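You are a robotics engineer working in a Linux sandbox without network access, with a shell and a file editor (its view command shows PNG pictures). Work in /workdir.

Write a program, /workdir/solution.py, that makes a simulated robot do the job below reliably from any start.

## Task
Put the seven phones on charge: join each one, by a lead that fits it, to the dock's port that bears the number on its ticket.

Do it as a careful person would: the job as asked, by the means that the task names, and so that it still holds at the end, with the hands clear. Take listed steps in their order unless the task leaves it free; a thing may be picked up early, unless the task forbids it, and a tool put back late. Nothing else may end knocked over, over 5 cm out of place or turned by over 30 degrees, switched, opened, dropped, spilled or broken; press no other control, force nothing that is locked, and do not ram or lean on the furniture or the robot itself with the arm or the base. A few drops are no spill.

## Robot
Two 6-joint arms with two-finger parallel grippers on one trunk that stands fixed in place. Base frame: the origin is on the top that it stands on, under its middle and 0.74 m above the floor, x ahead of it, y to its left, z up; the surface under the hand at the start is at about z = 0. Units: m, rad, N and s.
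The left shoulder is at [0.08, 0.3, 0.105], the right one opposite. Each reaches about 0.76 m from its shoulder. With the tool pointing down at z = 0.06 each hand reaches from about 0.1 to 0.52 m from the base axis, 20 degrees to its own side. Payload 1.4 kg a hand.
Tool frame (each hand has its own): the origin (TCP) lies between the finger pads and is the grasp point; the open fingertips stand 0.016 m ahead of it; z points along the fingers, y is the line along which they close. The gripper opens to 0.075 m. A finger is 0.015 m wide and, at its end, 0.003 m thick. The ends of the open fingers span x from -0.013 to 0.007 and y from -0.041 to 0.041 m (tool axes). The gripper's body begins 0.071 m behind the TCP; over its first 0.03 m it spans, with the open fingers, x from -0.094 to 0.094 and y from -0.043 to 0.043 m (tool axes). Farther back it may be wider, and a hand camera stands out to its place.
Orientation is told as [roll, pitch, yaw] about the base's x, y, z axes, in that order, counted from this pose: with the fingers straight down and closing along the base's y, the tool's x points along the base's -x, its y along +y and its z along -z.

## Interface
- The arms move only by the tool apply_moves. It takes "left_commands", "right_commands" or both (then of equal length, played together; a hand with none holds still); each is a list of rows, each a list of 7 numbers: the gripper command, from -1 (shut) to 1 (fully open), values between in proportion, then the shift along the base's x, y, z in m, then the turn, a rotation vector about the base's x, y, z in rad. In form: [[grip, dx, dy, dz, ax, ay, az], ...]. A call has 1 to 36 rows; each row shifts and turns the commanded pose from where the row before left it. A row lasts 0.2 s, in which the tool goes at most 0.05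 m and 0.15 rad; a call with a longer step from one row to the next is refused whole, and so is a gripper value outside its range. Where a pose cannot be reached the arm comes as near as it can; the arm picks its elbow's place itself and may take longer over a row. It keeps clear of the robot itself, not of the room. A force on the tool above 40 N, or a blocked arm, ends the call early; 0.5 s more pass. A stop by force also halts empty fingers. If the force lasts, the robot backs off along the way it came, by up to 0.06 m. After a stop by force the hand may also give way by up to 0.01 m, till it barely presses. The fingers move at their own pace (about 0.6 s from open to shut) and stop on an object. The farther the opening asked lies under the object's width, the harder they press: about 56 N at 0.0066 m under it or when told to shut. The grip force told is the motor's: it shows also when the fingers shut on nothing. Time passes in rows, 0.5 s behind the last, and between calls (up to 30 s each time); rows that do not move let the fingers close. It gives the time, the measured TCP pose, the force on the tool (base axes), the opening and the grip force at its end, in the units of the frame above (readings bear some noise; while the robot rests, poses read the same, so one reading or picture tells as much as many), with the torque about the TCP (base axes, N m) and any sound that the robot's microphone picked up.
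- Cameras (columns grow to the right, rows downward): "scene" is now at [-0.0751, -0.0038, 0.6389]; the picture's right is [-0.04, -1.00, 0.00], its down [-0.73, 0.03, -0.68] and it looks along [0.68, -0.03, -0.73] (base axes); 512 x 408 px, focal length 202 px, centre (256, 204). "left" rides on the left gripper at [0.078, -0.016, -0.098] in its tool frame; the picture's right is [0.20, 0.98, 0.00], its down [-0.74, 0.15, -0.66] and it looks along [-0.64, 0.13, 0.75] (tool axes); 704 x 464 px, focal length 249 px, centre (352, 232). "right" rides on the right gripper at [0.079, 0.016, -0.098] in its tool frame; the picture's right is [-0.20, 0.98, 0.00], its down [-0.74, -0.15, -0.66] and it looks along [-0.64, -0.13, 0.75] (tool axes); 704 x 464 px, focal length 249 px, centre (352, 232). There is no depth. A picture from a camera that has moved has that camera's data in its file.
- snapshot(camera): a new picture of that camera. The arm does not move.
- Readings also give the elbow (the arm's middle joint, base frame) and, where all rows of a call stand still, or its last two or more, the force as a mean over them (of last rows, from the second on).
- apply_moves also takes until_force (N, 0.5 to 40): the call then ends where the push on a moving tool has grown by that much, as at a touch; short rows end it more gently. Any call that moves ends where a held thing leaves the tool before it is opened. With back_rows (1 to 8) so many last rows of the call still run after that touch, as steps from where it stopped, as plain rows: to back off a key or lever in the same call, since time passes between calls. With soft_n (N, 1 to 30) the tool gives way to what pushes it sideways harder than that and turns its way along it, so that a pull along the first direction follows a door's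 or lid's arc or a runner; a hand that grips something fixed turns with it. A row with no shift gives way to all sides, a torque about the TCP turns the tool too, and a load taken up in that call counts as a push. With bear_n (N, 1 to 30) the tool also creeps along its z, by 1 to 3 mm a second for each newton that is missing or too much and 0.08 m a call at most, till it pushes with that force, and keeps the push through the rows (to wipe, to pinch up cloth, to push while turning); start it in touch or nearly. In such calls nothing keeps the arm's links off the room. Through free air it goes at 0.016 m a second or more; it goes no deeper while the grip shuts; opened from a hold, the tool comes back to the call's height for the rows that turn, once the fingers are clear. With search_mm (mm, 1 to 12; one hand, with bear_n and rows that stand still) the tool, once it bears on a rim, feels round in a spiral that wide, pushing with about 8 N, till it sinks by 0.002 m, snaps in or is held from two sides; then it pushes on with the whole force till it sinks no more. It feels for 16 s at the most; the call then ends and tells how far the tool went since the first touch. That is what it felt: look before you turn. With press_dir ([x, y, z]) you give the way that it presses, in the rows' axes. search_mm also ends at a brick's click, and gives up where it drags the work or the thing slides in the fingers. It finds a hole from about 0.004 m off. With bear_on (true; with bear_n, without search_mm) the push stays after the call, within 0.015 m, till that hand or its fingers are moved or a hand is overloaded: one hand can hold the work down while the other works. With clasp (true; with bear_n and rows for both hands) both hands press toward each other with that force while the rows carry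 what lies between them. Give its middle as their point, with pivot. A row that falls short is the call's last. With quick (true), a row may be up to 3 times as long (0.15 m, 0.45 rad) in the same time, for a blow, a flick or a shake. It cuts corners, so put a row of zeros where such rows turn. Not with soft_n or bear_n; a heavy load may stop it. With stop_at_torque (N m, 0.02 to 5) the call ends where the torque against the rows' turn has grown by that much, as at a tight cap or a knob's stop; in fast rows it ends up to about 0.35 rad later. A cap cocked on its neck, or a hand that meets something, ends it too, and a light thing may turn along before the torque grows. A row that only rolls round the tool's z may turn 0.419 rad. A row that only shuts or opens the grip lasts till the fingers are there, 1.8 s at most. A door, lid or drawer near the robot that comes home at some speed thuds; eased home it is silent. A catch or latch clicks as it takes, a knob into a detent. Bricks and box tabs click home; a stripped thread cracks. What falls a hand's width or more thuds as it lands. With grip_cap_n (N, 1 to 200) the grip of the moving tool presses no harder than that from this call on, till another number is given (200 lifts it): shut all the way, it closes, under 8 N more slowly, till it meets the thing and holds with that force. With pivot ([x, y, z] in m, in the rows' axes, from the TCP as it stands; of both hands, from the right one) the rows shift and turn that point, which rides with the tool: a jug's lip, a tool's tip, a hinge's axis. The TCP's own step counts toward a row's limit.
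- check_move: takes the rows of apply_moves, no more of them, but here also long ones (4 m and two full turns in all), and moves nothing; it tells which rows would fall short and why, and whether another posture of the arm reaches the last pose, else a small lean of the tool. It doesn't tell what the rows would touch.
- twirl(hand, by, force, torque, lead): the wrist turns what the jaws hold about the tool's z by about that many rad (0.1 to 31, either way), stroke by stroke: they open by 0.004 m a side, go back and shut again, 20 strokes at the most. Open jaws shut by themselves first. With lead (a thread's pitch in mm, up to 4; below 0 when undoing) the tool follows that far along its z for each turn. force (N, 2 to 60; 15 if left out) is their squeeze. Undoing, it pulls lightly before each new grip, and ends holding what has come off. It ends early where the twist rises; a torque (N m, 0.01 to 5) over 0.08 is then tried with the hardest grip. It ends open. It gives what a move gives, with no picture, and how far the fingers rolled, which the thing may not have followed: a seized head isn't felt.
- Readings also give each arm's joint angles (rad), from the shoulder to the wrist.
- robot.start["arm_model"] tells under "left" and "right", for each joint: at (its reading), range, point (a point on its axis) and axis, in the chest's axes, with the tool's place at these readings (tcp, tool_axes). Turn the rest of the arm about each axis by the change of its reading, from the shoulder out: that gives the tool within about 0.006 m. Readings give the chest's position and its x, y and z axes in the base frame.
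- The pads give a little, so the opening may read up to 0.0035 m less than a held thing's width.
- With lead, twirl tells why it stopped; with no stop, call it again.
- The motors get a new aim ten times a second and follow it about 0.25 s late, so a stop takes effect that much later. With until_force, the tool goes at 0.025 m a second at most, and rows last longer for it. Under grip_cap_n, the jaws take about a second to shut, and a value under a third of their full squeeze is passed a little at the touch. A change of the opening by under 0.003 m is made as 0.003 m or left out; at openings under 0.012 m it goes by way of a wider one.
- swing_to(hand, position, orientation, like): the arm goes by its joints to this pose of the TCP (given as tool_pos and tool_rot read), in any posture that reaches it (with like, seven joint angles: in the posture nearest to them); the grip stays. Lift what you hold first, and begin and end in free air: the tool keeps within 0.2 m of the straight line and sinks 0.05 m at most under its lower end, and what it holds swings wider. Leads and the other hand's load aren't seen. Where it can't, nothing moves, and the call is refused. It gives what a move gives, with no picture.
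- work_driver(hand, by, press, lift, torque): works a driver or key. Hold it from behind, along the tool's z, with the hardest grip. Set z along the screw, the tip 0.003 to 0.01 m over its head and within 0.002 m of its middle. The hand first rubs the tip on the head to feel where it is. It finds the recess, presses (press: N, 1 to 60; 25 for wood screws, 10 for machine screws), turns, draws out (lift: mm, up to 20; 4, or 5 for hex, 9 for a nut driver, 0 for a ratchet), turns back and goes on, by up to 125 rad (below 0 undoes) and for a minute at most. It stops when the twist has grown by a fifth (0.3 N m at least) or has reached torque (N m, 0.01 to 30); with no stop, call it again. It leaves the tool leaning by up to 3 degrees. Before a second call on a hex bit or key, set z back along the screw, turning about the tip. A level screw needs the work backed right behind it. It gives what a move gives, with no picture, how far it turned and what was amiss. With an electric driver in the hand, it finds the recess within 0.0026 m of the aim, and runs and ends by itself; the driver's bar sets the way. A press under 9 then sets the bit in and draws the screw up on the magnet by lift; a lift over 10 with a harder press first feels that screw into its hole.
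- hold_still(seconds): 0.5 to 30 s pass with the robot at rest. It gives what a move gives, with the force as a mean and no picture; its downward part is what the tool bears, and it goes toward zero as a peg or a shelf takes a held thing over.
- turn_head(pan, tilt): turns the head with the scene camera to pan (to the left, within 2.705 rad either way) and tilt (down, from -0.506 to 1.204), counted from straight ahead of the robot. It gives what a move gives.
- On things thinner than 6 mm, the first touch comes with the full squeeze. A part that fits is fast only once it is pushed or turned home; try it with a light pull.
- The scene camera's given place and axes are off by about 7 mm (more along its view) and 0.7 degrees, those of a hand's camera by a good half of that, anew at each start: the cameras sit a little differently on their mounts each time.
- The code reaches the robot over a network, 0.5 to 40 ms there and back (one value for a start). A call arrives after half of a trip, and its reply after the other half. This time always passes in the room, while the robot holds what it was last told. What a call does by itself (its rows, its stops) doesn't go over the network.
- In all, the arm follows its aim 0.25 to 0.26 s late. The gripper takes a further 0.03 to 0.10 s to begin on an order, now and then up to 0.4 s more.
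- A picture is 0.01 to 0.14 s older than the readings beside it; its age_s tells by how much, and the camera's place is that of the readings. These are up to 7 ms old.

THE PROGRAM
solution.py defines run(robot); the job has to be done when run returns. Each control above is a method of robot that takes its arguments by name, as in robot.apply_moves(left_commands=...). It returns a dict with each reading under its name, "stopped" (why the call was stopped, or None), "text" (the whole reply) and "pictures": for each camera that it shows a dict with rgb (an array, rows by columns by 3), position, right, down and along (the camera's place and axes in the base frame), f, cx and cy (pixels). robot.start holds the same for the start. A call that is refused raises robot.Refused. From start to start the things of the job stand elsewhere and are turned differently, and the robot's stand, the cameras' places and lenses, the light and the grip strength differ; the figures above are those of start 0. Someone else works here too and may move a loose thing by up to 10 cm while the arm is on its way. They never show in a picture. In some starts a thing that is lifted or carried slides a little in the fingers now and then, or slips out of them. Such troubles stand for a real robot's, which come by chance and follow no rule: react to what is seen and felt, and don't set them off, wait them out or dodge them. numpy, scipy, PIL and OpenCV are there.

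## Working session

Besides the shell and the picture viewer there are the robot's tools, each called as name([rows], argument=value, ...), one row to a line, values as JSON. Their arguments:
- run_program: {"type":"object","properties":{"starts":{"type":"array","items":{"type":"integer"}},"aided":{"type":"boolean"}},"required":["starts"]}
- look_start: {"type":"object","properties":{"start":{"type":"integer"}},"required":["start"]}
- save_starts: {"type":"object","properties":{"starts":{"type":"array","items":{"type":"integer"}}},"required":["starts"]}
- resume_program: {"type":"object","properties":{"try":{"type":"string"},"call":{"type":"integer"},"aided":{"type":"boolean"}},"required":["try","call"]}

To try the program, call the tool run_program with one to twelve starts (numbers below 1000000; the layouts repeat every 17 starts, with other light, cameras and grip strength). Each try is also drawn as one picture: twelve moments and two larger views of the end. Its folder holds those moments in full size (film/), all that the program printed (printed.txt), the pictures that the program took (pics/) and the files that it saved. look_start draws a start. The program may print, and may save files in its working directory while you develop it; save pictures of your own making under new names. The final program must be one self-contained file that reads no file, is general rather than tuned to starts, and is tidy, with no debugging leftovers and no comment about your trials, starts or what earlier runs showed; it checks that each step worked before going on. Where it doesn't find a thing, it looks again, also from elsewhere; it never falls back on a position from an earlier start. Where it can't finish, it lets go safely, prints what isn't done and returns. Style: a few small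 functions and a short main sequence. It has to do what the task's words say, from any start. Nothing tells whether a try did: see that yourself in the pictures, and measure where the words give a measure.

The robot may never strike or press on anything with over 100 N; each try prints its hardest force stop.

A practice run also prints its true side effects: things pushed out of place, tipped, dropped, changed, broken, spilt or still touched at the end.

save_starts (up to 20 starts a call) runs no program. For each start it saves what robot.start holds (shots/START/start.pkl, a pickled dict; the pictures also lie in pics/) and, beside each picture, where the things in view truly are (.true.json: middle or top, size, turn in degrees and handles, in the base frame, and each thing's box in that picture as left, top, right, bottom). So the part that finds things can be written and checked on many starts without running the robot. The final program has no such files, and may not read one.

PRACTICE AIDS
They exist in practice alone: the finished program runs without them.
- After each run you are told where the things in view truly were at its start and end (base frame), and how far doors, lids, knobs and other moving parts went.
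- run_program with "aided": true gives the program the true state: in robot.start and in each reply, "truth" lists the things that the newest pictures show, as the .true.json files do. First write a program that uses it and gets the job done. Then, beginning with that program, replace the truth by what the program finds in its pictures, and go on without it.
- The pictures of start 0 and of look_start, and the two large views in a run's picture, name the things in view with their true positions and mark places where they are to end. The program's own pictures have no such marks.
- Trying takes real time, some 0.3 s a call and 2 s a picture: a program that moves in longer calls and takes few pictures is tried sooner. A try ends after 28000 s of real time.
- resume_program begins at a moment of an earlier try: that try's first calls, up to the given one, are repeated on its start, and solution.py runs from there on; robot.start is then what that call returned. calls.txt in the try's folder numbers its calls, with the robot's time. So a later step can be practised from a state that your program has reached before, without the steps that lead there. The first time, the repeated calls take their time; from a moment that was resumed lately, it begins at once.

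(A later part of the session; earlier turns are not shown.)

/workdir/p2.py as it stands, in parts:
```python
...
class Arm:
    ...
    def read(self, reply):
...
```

View /workdir/tmp/a.png

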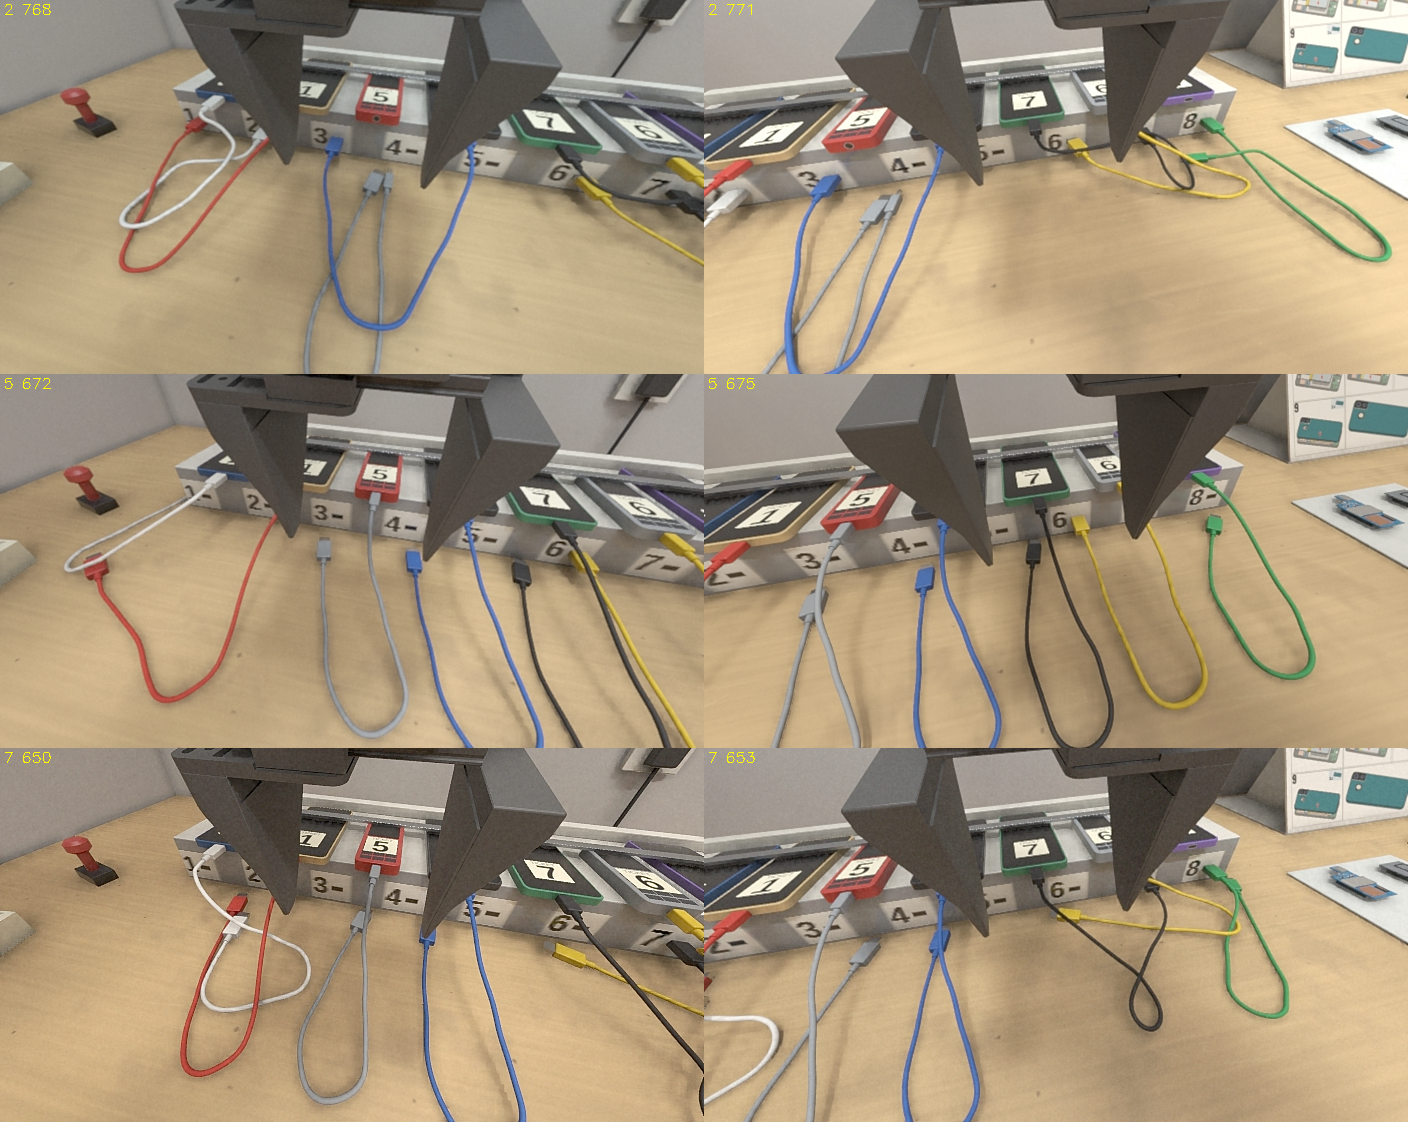

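```bash
cd /workdir && cat > tmp/pk.py <<'E'
import re,sys,glob,numpy as np,collections
np.set_printoptions(precision=2,suppress=True,linewidth=200)
def arrs(l): return [np.array(x.replace(',',' ').split(),float) for x in re.findall(r'\[([-\d\. ,e]+)\]',l)]
H=collections.defaultdict(list); SN=collections.defaultdict(list); land=[]; res=collections.defaultdict(list); npr=[]
for d in sorted(sum([glob.glob(f'runs/{a}' if 'start' in a else f'runs/{a}_start*') for a in sys.argv[1:] if a[0]!='-'],[])):
    for part in open(d+'/printed.txt').read().split(' == ')[1:]:
        w=part.split(); P=part.split(' peck ')
        if len(P)<2: continue
        side='l' if 'left' in part.split('\n')[0] else 'r'; rows=[]
        pr=[arrs(l)[0] for l in P[0].split('\n') if ' go ' in l]; npr.append(len(pr))
        for p in P[1:]:
            G=[(int(l.split()[3]),arrs(l)) for l in p.split('\n') if ' go ' in l]; rows.append((arrs(p)[0],G))
        ok='SEATED' in part; hole=rows[-1][1][-1][1][0]
        land.append(rows[0][1][0][1][0][1:3])
        if ok:
            H[w[1],side].append(hole[:3]); SN[w[1]].append(p.split('heard: snap')[0].count(' go '))
            for i,(s,G) in enumerate(rows): res[w[1]].append((*(G[0][1][0][1:3]-hole[1:3]),i==len(rows)-1))
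        if len(rows)>2 and 'reach' not in part and '-q' not in sys.argv:
            a=rows[0][1][0][1]; e=' err%s'%(a[1]-a[0])[[0,1,2,4,5]] if len(a)>2 else ''
            print(d[14:],P[1].split('\n')[1].split()[0],w[0],w[1],side,e,*['(%.1f,%.1f|%.1f>%.1f)'%(*G[0][1][0][1:3],G[0][1][0][0],max(g[1][0][0] for g in G)) for s,G in rows],hole[:3] if ok else 'FAIL')
for k,v in sorted(H.items()): print(k,len(v),'hole med',np.median(v,0),'sd',np.std(v,0))
for k,v in SN.items(): print(k,'push count at snap',np.bincount(v))
print('first landing',np.mean(land,0),np.std(land,0),'practise',np.bincount(npr))
im=np.full((330,990,3),255,np.uint8); import cv2
for i,(k,v) in enumerate(sorted(res.items())):
    for t in range(-4,5): cv2.line(im,(i*330+165+t*40,0),(i*330+165+t*40,330),(200,200,200) if t else 0); cv2.line(im,(i*330,165+t*40),(i*330+325,165+t*40),(200,200,200) if t else 0)
    cv2.putText(im,k,(i*330+5,20),0,.6,0)
    for y,z,ok in v: cv2.circle(im,(int(i*330+165+40*y),int(165-40*z)),3,(0,160,0) if ok else (0,0,255),-1)
cv2.imwrite('tmp/a.png',im)
E
python tmp/pk.py 018
```

```text
1 48 red wide l  err[ 0.  -0.4 -0.8  0.3  0.3] (0.1,-2.2|-0.7>-0.6) (-2.0,-0.3|-0.6>-0.6) (-0.9,0.8|-0.3>8.5) [8.1 0.3 0.8]
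1 278 white wide l  err[ 1.2 -0.5 -3.4  1.   0.4] (2.2,-2.9|-1.9>-1.9) (2.5,-2.9|-2.2>-1.9) (1.9,-2.9|-2.2>-1.9) (0.7,3.3|-1.2>5.2) (0.4,3.3|4.1>4.2) (0.2,3.3|1.5>1.8) (0.5,3.2|-1.0>5.7) [5.5 0.1 3.3]
2 195 red wide l  err[ 1.1  0.  -0.5  0.1 -1. ] (-1.5,-1.5|-0.8>-0.5) (-1.8,-1.4|-0.9>-0.6) (-1.9,-1.6|-0.9>-0.5) (-2.2,-0.8|-1.0>-0.7) (-2.7,-1.6|-1.1>-0.7) (0.6,0.7|0.6>8.2) [7.4 0.7 0.5]
3 396 green wide r  (0.3,-0.3|-3.2>-2.8) (0.1,-0.4|-3.5>-2.7) (-0.4,-1.6|-3.6>-3.1) (-0.2,-5.3|-5.8>-5.8) (-0.5,-1.2|-3.7>-3.0) (2.7,-6.7|-6.0>-5.8) (1.9,-8.1|-6.1>-5.9) FAIL
3 484 green slim r  (-0.1,-4.3|0.8>1.1) (-0.7,-4.3|1.0>1.2) (-0.2,-4.4|1.1>1.3) (0.5,3.5|-4.2>-3.7) (-2.4,-4.4|0.8>1.3) (0.9,3.2|-4.6>1.5) [ 1.  -0.1  3.2]
3 562 blue wide l  err[ 1.4  0.9 -0.5  0.  -0.3] (-1.3,-1.5|-1.1>-0.9) (-1.5,-1.5|-1.1>-1.0) (-0.3,-4.9|-1.3>-1.2) (0.6,0.2|-0.1>7.9) [7.7 0.3 0.2]
5 226 red slim l  err[ 0.9 -0.4 -0.4  0.2 -1.4] (-0.9,-0.2|-1.1>-1.1) (-1.7,-1.3|-1.1>-1.0) (-1.7,-4.9|-1.4>-1.2) (-0.7,0.7|-0.8>5.4) [5.2 0.3 0.7]
6 404 grey wide l  err[ 0.4  0.7 -0.4 -0.1  0.3] (-0.3,0.7|0.9>8.7) (0.2,0.4|7.5>8.8) (0.3,0.4|7.5>8.6) (0.3,0.5|7.5>8.5) (0.3,0.5|7.6>8.7) (0.5,0.6|7.6>8.5) (0.3,0.6|7.7>8.8) FAIL
8 388 blue slim l  err[ 1.   0.1 -0.8  0.  -0.4] (-0.8,-2.8|-1.2>-1.2) (-2.3,-0.7|-1.1>-1.1) (-0.7,-4.6|-1.3>-1.1) (-0.6,1.2|-0.5>5.5) [ 5.2 -0.1  1.1]
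('round', 'l') 7 hole med [10.1  0.   0.2] sd [0.54 0.21 0.08]
('round', 'r') 7 hole med [ 9.3 -0.3  0.5] sd [0.95 0.07 0.17]
('slim', 'l') 17 hole med [ 5.7 -0.1  0.3] sd [0.71 0.27 0.49]
('slim', 'r') 17 hole med [ 5.4 -0.1  0.5] sd [1.32 0.24 0.69]
('wide', 'l') 14 hole med [7.9  0.35 0.4 ] sd [1.02 0.19 0.82]
('wide', 'r') 16 hole med [ 7.9  -0.25  0.4 ] sd [1.   0.47 0.31]
wide push count at snap [ 0  0  0  0 18 12]
round push count at snap [ 0  0  0  3 10  1]
slim push count at snap [ 0  0  0  4 26  4]
first landing [-0.01  0.33] [0.8  1.82] practise [ 0  0  8 61  9  5]
```

View /workdir/tmp/a.png

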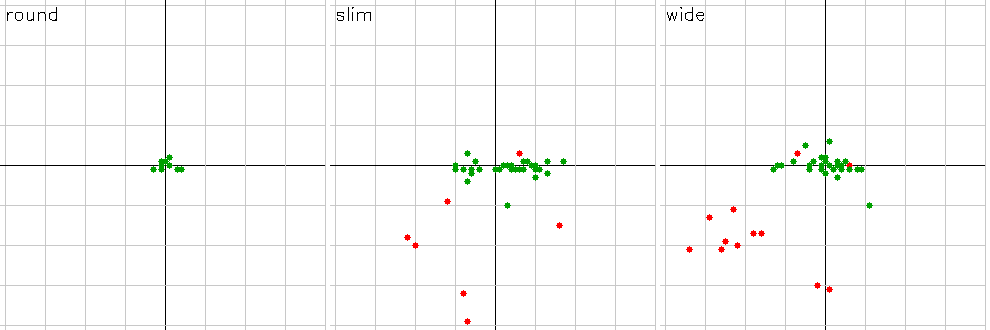

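```bash
cd /workdir && ls && wc -l p1.py p2.py dev/trail.py && cat p1.py
```

```text
build.sh
dev
p1.py
p2.py
pics
runs
shots
solution.py
start0
tmp
  418 p1.py
  515 p2.py
   63 dev/trail.py
  996 total
"""Put seven phones on charge: join each, by a lead that fits, to the port named on its ticket.

Places are in the dock's frame: x into the dock from its face, y to the left, z up from the table.
The dock is the landmark by which every hand picture tells where the hand truly is.
A plug's frame lies in the middle of its body's front, with x along the pin.
"""
from collections import namedtuple

import cv2
import numpy as np
from numpy.linalg import inv, norm, solve
from scipy.optimize import linear_sum_assignment
from scipy.spatial.distance import cdist
from scipy.spatial.transform import Rotation

MM = 0.001
PITCH = 0.088
PORT_Y = (3.5 - np.arange(8)) * PITCH
PHONE_Y = (3 - np.arange(7)) * PITCH
OVERHANG = 0.013
GOOD_FIT = 0.75

Kind = namedtuple("Kind", "length width height pin hole_width hole_height socket_z ticket_z")
KINDS = {
    "wide": Kind(0.026, 0.016, 0.008, 0.009, 0.0136, 0.0058, 0.0217, None),
    "slim": Kind(0.022, 0.012, 0.007, 0.006, 0.0090, 0.0030, 0.0644, 0.0686),
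    "round": Kind(0.022, 0.009, 0.009, 0.010, 0.0057, 0.0057, 0.0664, 0.0726),
}
# Red, green and blue as shares of the table's, which takes out the light and the camera's cast.
METAL = np.array([0.84, 1.0, 1.36])
COLOURS = {"black": (0.31, 0.38, 0.52), "grey": (0.88, 1.07, 1.52), "white": (1.32, 1.58, 2.14),
           "red": (1.11, 0.44, 0.55), "yellow": (1.3, 1.31, 0.52), "green": (0.37, 1.0, 0.82),
           "blue": (0.33, 0.64, 1.6)}

DOWN = np.diag([-1.0, 1.0, -1.0, 1.0])
# A finger's corners in the tool's frame, with y counted from its pad.
FINGER = MM * np.array([(x, y, z) for z, xs, thick in ((16, (-8, 4), 2.5), (-34, (-54, 7), 20), (-64, (-63, 7), 20))
                        for x in xs for y in (0, thick)])
PALM = MM * np.array([(x, y, z) for x in (-63, 14) for y in (-40, 40) for z in (-66, -100)])
SEEN_TIP = MM * np.array([3, 1.6, 14.5])


# ---------------------------------------------------------------- geometry

def pose(position=(0, 0, 0), turn=(0, 0, 0)):
    T = np.eye(4)
    T[:3, :3] = Rotation.from_rotvec(turn).as_matrix()
    T[:3, 3] = position
    return T


def shift(x=0.0, y=0.0, z=0.0):
    return pose((x, y, z))


def turn_of(T):
    return Rotation.from_matrix(T[:3, :3]).as_rotvec()


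def heading(T):
    return np.arctan2(T[1, 0], T[0, 0])


def place(T, points):
    return np.asarray(points) @ T[:3, :3].T + T[:3, 3]


def gap(goal, T):
    """The shift and turn that take T to the goal."""
    return np.r_[goal[:3, 3] - T[:3, 3], turn_of(goal[:3, :3] @ T[:3, :3].T)]


def nudge(T, step):
    return pose(T[:3, 3] + step[:3], step[3:]) @ shift(*-T[:3, 3]) @ T


def spread(metres, radians):
    return np.diag(np.repeat([metres, radians], 3) ** 2)


def grid(*axes):
    return np.stack(np.meshgrid(*axes, indexing="ij"), -1).squeeze()


def span(first_mm, last_mm, step_mm=0.25):
    return MM * np.linspace(first_mm, last_mm, round(abs(last_mm - first_mm) / step_mm) + 1)


def fingers(opening):
    return [(FINGER + (0, opening / 2, 0)) * (1, side, 1) for side in (1, -1)]


def corners(x0, x1, width, height):
    return grid((x0, x1), (-width / 2, width / 2), (-height / 2, height / 2)).reshape(-1, 3)


# ---------------------------------------------------------------- pictures

def blur(image, sigma):
    return cv2.GaussianBlur(np.float32(image), (0, 0), sigma)


def sample(image, pixels):
    flat = np.float32(pixels).reshape(-1, 2)
    rows = np.pad(flat, ((0, -len(flat) % 1024), (0, 0))).reshape(-1, 1024, 2)
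    values = cv2.remap(image, rows, None, cv2.INTER_CUBIC, borderMode=cv2.BORDER_REPLICATE)
    return values.reshape(-1, *image.shape[2:])[:len(flat)].reshape(pixels.shape[:-1] + image.shape[2:])


def hull_mask(shape, pixels):
    outline = cv2.convexHull(np.int32(np.rint(pixels * 16)))
    return cv2.fillConvexPoly(np.zeros(shape, np.uint8), outline, 1, shift=4)


class View:
    """A picture; those of the hand cameras, which hang upside down, are turned upright."""

    def __init__(self, picture, way=-1):
        self.rgb = np.ascontiguousarray(picture["rgb"][::way, ::way], np.float32)
        self.grey = self.rgb.mean(2)
        self.hidden = np.zeros(self.grey.shape, np.uint8)
        self.focal, self.centre = picture["f"], np.array([picture["cx"], picture["cy"]]) - 0.5
        axes = np.column_stack([way * picture["right"], way * picture["down"], picture["along"]])
        self.camera = pose(picture["position"], turn_of(axes))

    def project(self, points):
        return points[..., :2] / np.maximum(points[..., 2:], 0.01) * self.focal + self.centre

    def pixels(self, points):
        return self.project(place(inv(self.camera), points))

    def hide(self, points):
        """Leave out what a convex body covers; its corners are given in the camera's frame."""
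        self.hidden |= cv2.dilate(hull_mask(self.grey.shape, self.project(points)), disc(2))

    def shows(self, pixels):
        inside = ((pixels > 3) & (pixels < np.array(self.grey.shape[::-1]) - 4)).all(-1)
        return inside & (sample(self.hidden, pixels) == 0)

    def normals(self, edges):
        """Where edge points lie in the picture, and the way across each to its bright side."""
        at = self.pixels(edges[:, :3])
        along, bright = (self.pixels(edges[:, :3] + 1e-4 * edges[:, i:i + 3]) - at for i in (3, 6))
        across = along[:, ::-1] * (-1, 1) / (norm(along, axis=1, keepdims=True) + 1e-12)
        return at, across * np.sign((across * bright).sum(1, keepdims=True))


# ---------------------------------------------------------------- the dock

def edge_line(start, end, count, bright):
    """Rows of a point, the way along the edge and the way to its bright side."""
    points = np.linspace(start, end, count + 2)[1:-1]
    return np.hstack([points, np.tile(np.r_[(end - start) / norm(end - start), bright / norm(bright)], (count, 1))])


def edge_frame(middle, half_a, half_b, count, bright_inside):
    middle, a, b = np.array([middle, half_a, half_b])
    return np.vstack([edge_line(middle + out - along, middle + out + along, count, -out if bright_inside else out)
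                      for out, along in ((a, b), (-a, b), (b, a), (-b, a))])


def socket_pose(kind, y):
    return shift(0 if kind == "wide" else -OVERHANG, y, KINDS[kind].socket_z)


def socket_edges(kind, y):
    middle, half_y, half_z = socket_pose(kind, y)[:3, 3], KINDS[kind].hole_width / 2, KINDS[kind].hole_height / 2
    if kind == "round":
        out = np.array([(0, np.cos(a), np.sin(a)) for a in np.arange(14) * np.pi / 7])
        return np.hstack([middle + half_y * out, np.cross(out, (1, 0, 0)), out])
    return edge_frame(middle, (0, half_y, 0), (0, 0, half_z), 4, False)


class Dock:
    """The edges of the dock's number plates, ports, phone sockets and tickets."""

    def __init__(self):
        self.pose = np.eye(4)
        self.kinds = ["slim"] * len(PHONE_Y)
        self.filled = {}

    def edges(self, eye_z=1.0):
        parts = [edge_frame((0, y + 0.0078, 0.0234), (0, 0.0243, 0), (0, 0, 0.0199), 9, True) for y in PORT_Y]
        parts += [edge_frame((0.0275, y, KINDS[kind].ticket_z), (0.0185, 0, 0), (0, 0.0185, 0), 7, True)
                  for kind, y in zip(self.kinds, PHONE_Y) if eye_z > KINDS[kind].ticket_z + 0.02]
        sockets = [("wide", y) for y in PORT_Y] + list(zip(self.kinds, PHONE_Y))
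        return np.vstack(parts + [socket_edges(kind, y) for kind, y in sockets if y not in self.filled])

    def clearance(self, points):
        """How near the points come to the dock, its phones and the plugs that are in."""
        x, z = points[:, 0], points[:, 2]
        gaps = [np.maximum(-x, z - 0.06), np.maximum(-OVERHANG - x, abs(z - 0.069) - 0.011)]
        gaps += [cdist(points, place(socket_pose(kind, y), grid(span(-5, -35, 5), 0, 0))) - 0.009
                 for y, kind in self.filled.items()]
        return min(part.min() for part in gaps)


def best_camera(view, edges, trials):
    """Of the trial camera poses, the one that lays the edges best on the picture's."""
    slope = np.dstack(np.gradient(blur(np.log(view.grey + 15), 2.0))[::-1])
    slope = slope * (view.hidden == 0)[..., None] / (norm(slope, axis=2, keepdims=True) + 0.02)
    across = view.normals(edges)[1]
    scores = []
    for part in np.array_split(inv(trials), len(trials) // 500 + 1):
        at = view.project(edges[:, :3] @ part[:, :3, :3].transpose(0, 2, 1) + part[:, None, :3, 3])
        scores.append(((sample(slope, at) * across).sum(2) * view.shows(at)).sum(1))
    return trials[np.concatenate(scores).argmax()]


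def find_edges(image, at, across, reach):
    """How far across each point the nearest rise in brightness lies, and how far to trust it."""
    steps = np.arange(-reach - 1, reach + 1.01, 0.5)
    profile = sample(image, at[:, None] + steps[:, None] * across[:, None])
    rise = profile[:, 2:] - profile[:, :-2]
    peak = 1 + (rise[:, 1:-1] * np.exp(-0.3 * (steps[2:-2] / reach) ** 2)).argmax(1)
    row = np.arange(len(peak))
    before, top, after = (rise[row, peak + i] for i in (-1, 0, 1))
    between = np.clip((before - after) / np.minimum(2 * (before - 2 * top + after), -1e-6), -1, 1)
    return steps[peak + 1] + 0.5 * between, np.clip(top / (profile[row, peak + 1] + 15) / 0.05 - 0.3, 0, 1)


def fit_camera(view, edges, guess, doubt):
    """Refine the view's camera pose on the edges; gives its covariance and the share of edges that agree."""
    image, prior = blur(view.grey, 0.7), inv(doubt)
    for reach in (8, 6, 4, 3, 2, 1.5, 1.5):
        seen = edges[view.shows(view.pixels(edges[:, :3]))]
        if len(seen) < 50:
            return doubt, 0
        at, across = view.normals(seen)
        offset, trust = find_edges(image, at, across, reach)
        moved = [view.project(place(inv(nudge(view.camera, step)), seen[:, :3])) for step in 1e-5 * np.eye(6)]
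        slope = ((moved - at) * across).sum(2).T / 1e-5
        step = np.zeros(6)
        for _ in range(6):
            weight = trust / (1 + ((offset - slope @ step) / (0.3 * reach)) ** 2) ** 2 / (0.5 * reach) ** 2
            information = slope.T * weight @ slope + prior
            step = solve(information, slope.T @ (weight * offset) - prior @ gap(view.camera, guess))
        view.camera = nudge(view.camera, step)
    return inv(information), np.mean((abs(offset - slope @ step) < 0.7) & (trust > 0.3))


def find_dock(view, edges):
    """The dock's rough pose in the base frame, from the scene camera."""
    camera = view.camera
    spots = grid(np.arange(0.36, 0.56, 0.006), np.arange(-0.24, 0.24, 0.008), np.arange(-0.15, 0.16, 0.025))
    view.camera = shift(-0.46) @ camera
    trials = inv([pose((x, y, 0), (0, 0, yaw)) for x, y, yaw in spots.reshape(-1, 3)]) @ camera
    return camera @ inv(best_camera(view, edges[::3], trials))


def aim_camera(view, edges, steps=3):
    """Turn the view's camera to where it fits the edges best, by at most so many steps of three pixels."""
    angles = 0.012 * np.arange(-steps, steps + 1)
    turns = grid(angles, angles, angles[1::2]).reshape(-1, 3)
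    view.camera = best_camera(view, edges[::2], view.camera @ np.array([pose(turn=turn) for turn in turns]))


def search_camera(view, edges):
    """Place a camera whose guess may be many degrees off. The ports repeat, so the guess settles which is which."""
    guess, fits = view.camera, {}
    for offset in 0.015 * np.vstack([np.zeros(3), np.eye(3), -np.eye(3)]):
        view.camera = shift(*offset) @ guess
        aim_camera(view, edges, 13)
        for _ in range(4):
            share = fit_camera(view, edges, view.camera, spread(0.03, 0.1))[1]
            view.camera = shift(y=PITCH * np.round((guess - view.camera)[1, 3] / PITCH)) @ view.camera
        fits[share] = view.camera
        if share > GOOD_FIT:
            break
    view.camera = fits[max(fits)]


def patches(views, points):
    """The grey values at the points in each view that shows them all, the nearest view first."""
    views = sorted(views, key=lambda view: norm(view.camera[:3, 3] - points[0, 0]))
    return [sample(view.grey, view.pixels(points)) for view in views if view.shows(view.pixels(points)).all()]


def read_tickets(views, kinds):
    """For each phone the y of the port whose number looks like the one on its ticket."""
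    tickets = [patches(views, (0, y, KINDS[kind].ticket_z) + grid(span(38.5, 10), span(13, -13), 0))
               for kind, y in zip(kinds, PHONE_Y)]
    plates = [patches(views, grid(0, y + span(30, 10), span(36, 11)).swapaxes(0, 1)) for y in PORT_Y]
    if not all(tickets + plates):
        return None
    scores = np.array([[max(cv2.matchTemplate(a, b, cv2.TM_CCOEFF_NORMED).max() for a in ticket for b in plate)
                        for plate in plates] for ticket in tickets])
    phones, ports = linear_sum_assignment(-scores)
    DEBUG.update(scores=scores)  # dev
    return PORT_Y[ports] if scores[phones, ports].min() > 0.6 else None


def read_socket(views, y):
    """Whether the phone at y has a slim or a round socket: a dark hole in a light rim."""
    dy, dz = grid(np.arange(-7, 7.1, 0.25), np.arange(-3.5, 3.6, 0.25)).transpose(2, 0, 1)
    outside = {"slim": np.maximum(abs(dy) - 4.5, abs(dz) - 1.5), "round": np.hypot(dy, dz) - 2.85}
    scores = {}
    for kind, beyond in outside.items():
        hole, rim = beyond < -0.3, (beyond > 0.1) & (beyond < 1.2)
        template = np.float32(rim / rim.sum() - hole / hole.sum())
        around = place(socket_pose(kind, y), MM * grid(0, np.arange(-8.5, 8.6, 0.25), np.arange(-5, 5.1, 0.25)))
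        scores[kind] = sum(cv2.matchTemplate(np.log(patch + 30), template, cv2.TM_CCORR).max()
                           for patch in patches(views, around)[:3])
    DEBUG.setdefault("sock", []).append(scores)  # dev
    return max(scores, key=scores.get) if all(scores.values()) else None


# ---------------------------------------------------------------- plugs

Sighting = namedtuple("Sighting", "colour kind pose roundness distance")


def colour_gap(image, colour, darkest, brightest):
    """How far each pixel is from the colour under any light in that range."""
    light = np.clip(image @ colour / (colour @ colour), darkest, brightest)
    return norm(image - light[..., None] * colour, axis=-1)


def colour_name(colour):
    gaps = {name: norm(np.log(colour / known)) for name, known in COLOURS.items()}
    return min(gaps, key=gaps.get) if min(gaps.values()) < 0.55 else None


def window(image, spot, radius):
    return image[spot[0] - radius:spot[0] + radius + 1, spot[1] - radius:spot[1] + radius + 1]


def disc(radius):
    return cv2.getStructuringElement(cv2.MORPH_ELLIPSE, (2 * radius + 1,) * 2)


class TableMap:
    """A view redrawn as from above, a pixel to the millimetre, with colours as shares of the table's."""

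    def __init__(self, view):
        self.eye = view.camera[:3, 3]
        self.origin = np.array([-0.42, self.eye[1] - 0.36, 0.0045])
        points = self.origin + MM * grid(np.arange(470), np.arange(720), 0)
        at = view.pixels(points)
        self.shown = view.shows(at) & (norm(points - self.eye, axis=2) < 2.8 * self.eye[2])
        known = self.shown & np.pad(np.ones((370, 620), bool), 50)
        rgb = np.maximum(sample(view.rgb, at), 0) + 8
        usual = np.median(rgb[known], axis=0)
        bare = (known & (colour_gap(rgb / usual, np.ones(3), 0.6, 1.5) < 0.09))[..., None].repeat(3, 2)
        table = (blur(rgb * bare, 10) + 0.02 * usual) / (blur(bare, 10) + 0.02)
        self.colour = np.where(known[..., None], rgb / table, 1)
        self.cover = colour_gap(self.colour, np.ones(3), 0.72, 1.15)

    def clutter(self, spots):
        """The share of the table round each spot that is covered or out of sight."""
        taken = np.where(self.shown, self.cover > 0.17, 0.2)
        return sample(blur(taken, 13), (spots - self.origin[:2])[:, ::-1] / MM)

    def outline(self, points, corner, size):
        """Where a convex body covers the map, in the square window at that corner."""
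        rays = points - self.eye
        flat = self.eye + rays * (self.origin[2] - self.eye[2]) / rays[:, 2:]
        return hull_mask((size, size), ((flat - self.origin)[:, :2] / MM - corner)[:, ::-1]) > 0

    def parts(self, kind, plug, spot, radius):
        """Masks of a plug's top, whole body, pin and cable."""
        length, width, height, pin, pin_width, pin_height = KINDS[kind][:6]
        box = corners(0.7 * MM - length, -0.7 * MM, width - 1.4 * MM, height - MM)
        top, body, nose, tail = (self.outline(place(plug, points), spot - radius, 2 * radius + 1) for points in (
            box[1::2] * (1, 0.6, 1), box, corners(0, pin - 0.5 * MM, pin_width - 2 * MM, pin_height - 1.5 * MM),
            corners(-length - 0.016, -length, 0.003, 0.002)))
        return top, body, nose & ~body, tail & ~body

    def evidence(self, spot, colour):
        """How much more each pixel round the spot looks like the plug's top, side and pin than like anything else."""
        around, other = window(self.colour, spot, 46), np.minimum(window(self.cover, spot, 46), 0.3)
        top, side, metal = (colour_gap(around, *shades) for shades in (
            (colour, 0.85, 1.15), (colour, 0.4, 1.1), (METAL, 0.4, 0.9)))
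        rivals = ((top, np.minimum(other, metal + 0.1)), (side, other), (metal, np.minimum(other, top + 0.1)))
        return np.float32(np.dstack([np.tanh(3 * (rival - own) / (rival + own + 0.02)) for own, rival in rivals]))

    def match(self, evidence, kind, spot):
        """The score and pose of the best plug of this kind whose body lies about at that pixel."""
        def attempt(yaw):
            plug = pose(self.origin + MM * np.r_[spot, 0], (0, 0, yaw)) @ shift(KINDS[kind].length / 2)
            top, body, nose, tail = self.parts(kind, plug, spot, 34)
            scores = cv2.matchTemplate(evidence, np.float32(np.dstack([top, body & ~top | tail, nose])), cv2.TM_CCORR)
            best = np.exp((scores - scores.max()) / 4)
            offset = (np.indices(scores.shape) * best).sum((1, 2)) / best.sum() - 12
            return scores.max(), yaw, shift(*offset * MM) @ plug

        rough = max(map(attempt, np.arange(24) * np.pi / 12))[1]
        return max(map(attempt, rough + np.arange(-4, 5) * 0.04))[::2]

    def sightings(self, wanted):
        """The plugs of the wanted colours; the thickest spots that are not table are tried first."""
        solid = np.uint8(blur(self.cover, 0.8) > 0.17)
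        untried = 1 - cv2.dilate(cv2.erode(solid, disc(17)), disc(30))
        for _ in range(60):
            depth = blur(cv2.distanceTransform(solid, cv2.DIST_L2, 5), 1) * untried
            if depth.max() < 3.8:
                return
            spot = np.array(np.unravel_index(depth.argmax(), depth.shape))
            window(untried, spot, 5)[:] = 0
            slant = (self.origin[:2] + MM * spot - self.eye[:2]) / self.eye[2]
            colour = np.median(window(self.colour, spot + np.int32(3 * slant), 2), axis=(0, 1))
            if colour_name(colour) not in wanted:
                continue
            evidence = self.evidence(spot, colour)
            fits = {kind: self.match(evidence, kind, spot) for kind in KINDS}
            kind = max(fits, key=lambda name: fits[name][0])
            plug = fits[kind][1]
            top, body, nose, tail = self.parts(kind, plug, spot, 46)
            near, far = (cv2.dilate(np.uint8(body | nose | tail), disc(radius)) > 0 for radius in (2, 5))
            filled, wired, spilt = ((evidence[part, 1] > 0).mean() for part in (top, tail, far & ~near))
            DEBUG.update(fits=fits, quality=(filled, wired, spilt))  # dev
            if filled > 0.65 and spilt < 0.35 and filled + 0.4 * wired - spilt > 0.9:
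                window(solid, spot, 46)[near] = 0
                if window(self.shown, spot, 46)[cv2.dilate(np.uint8(body), disc(3)) > 0].all():
                    yield Sighting(colour_name(colour), kind, plug, fits["round"][0] - fits["slim"][0],
                                   norm(plug[:3, 3] - self.eye))
            else: DEBUG["fails"] = DEBUG.get("fails", 0) + 1  # dev
DEBUG = {}  # dev
```

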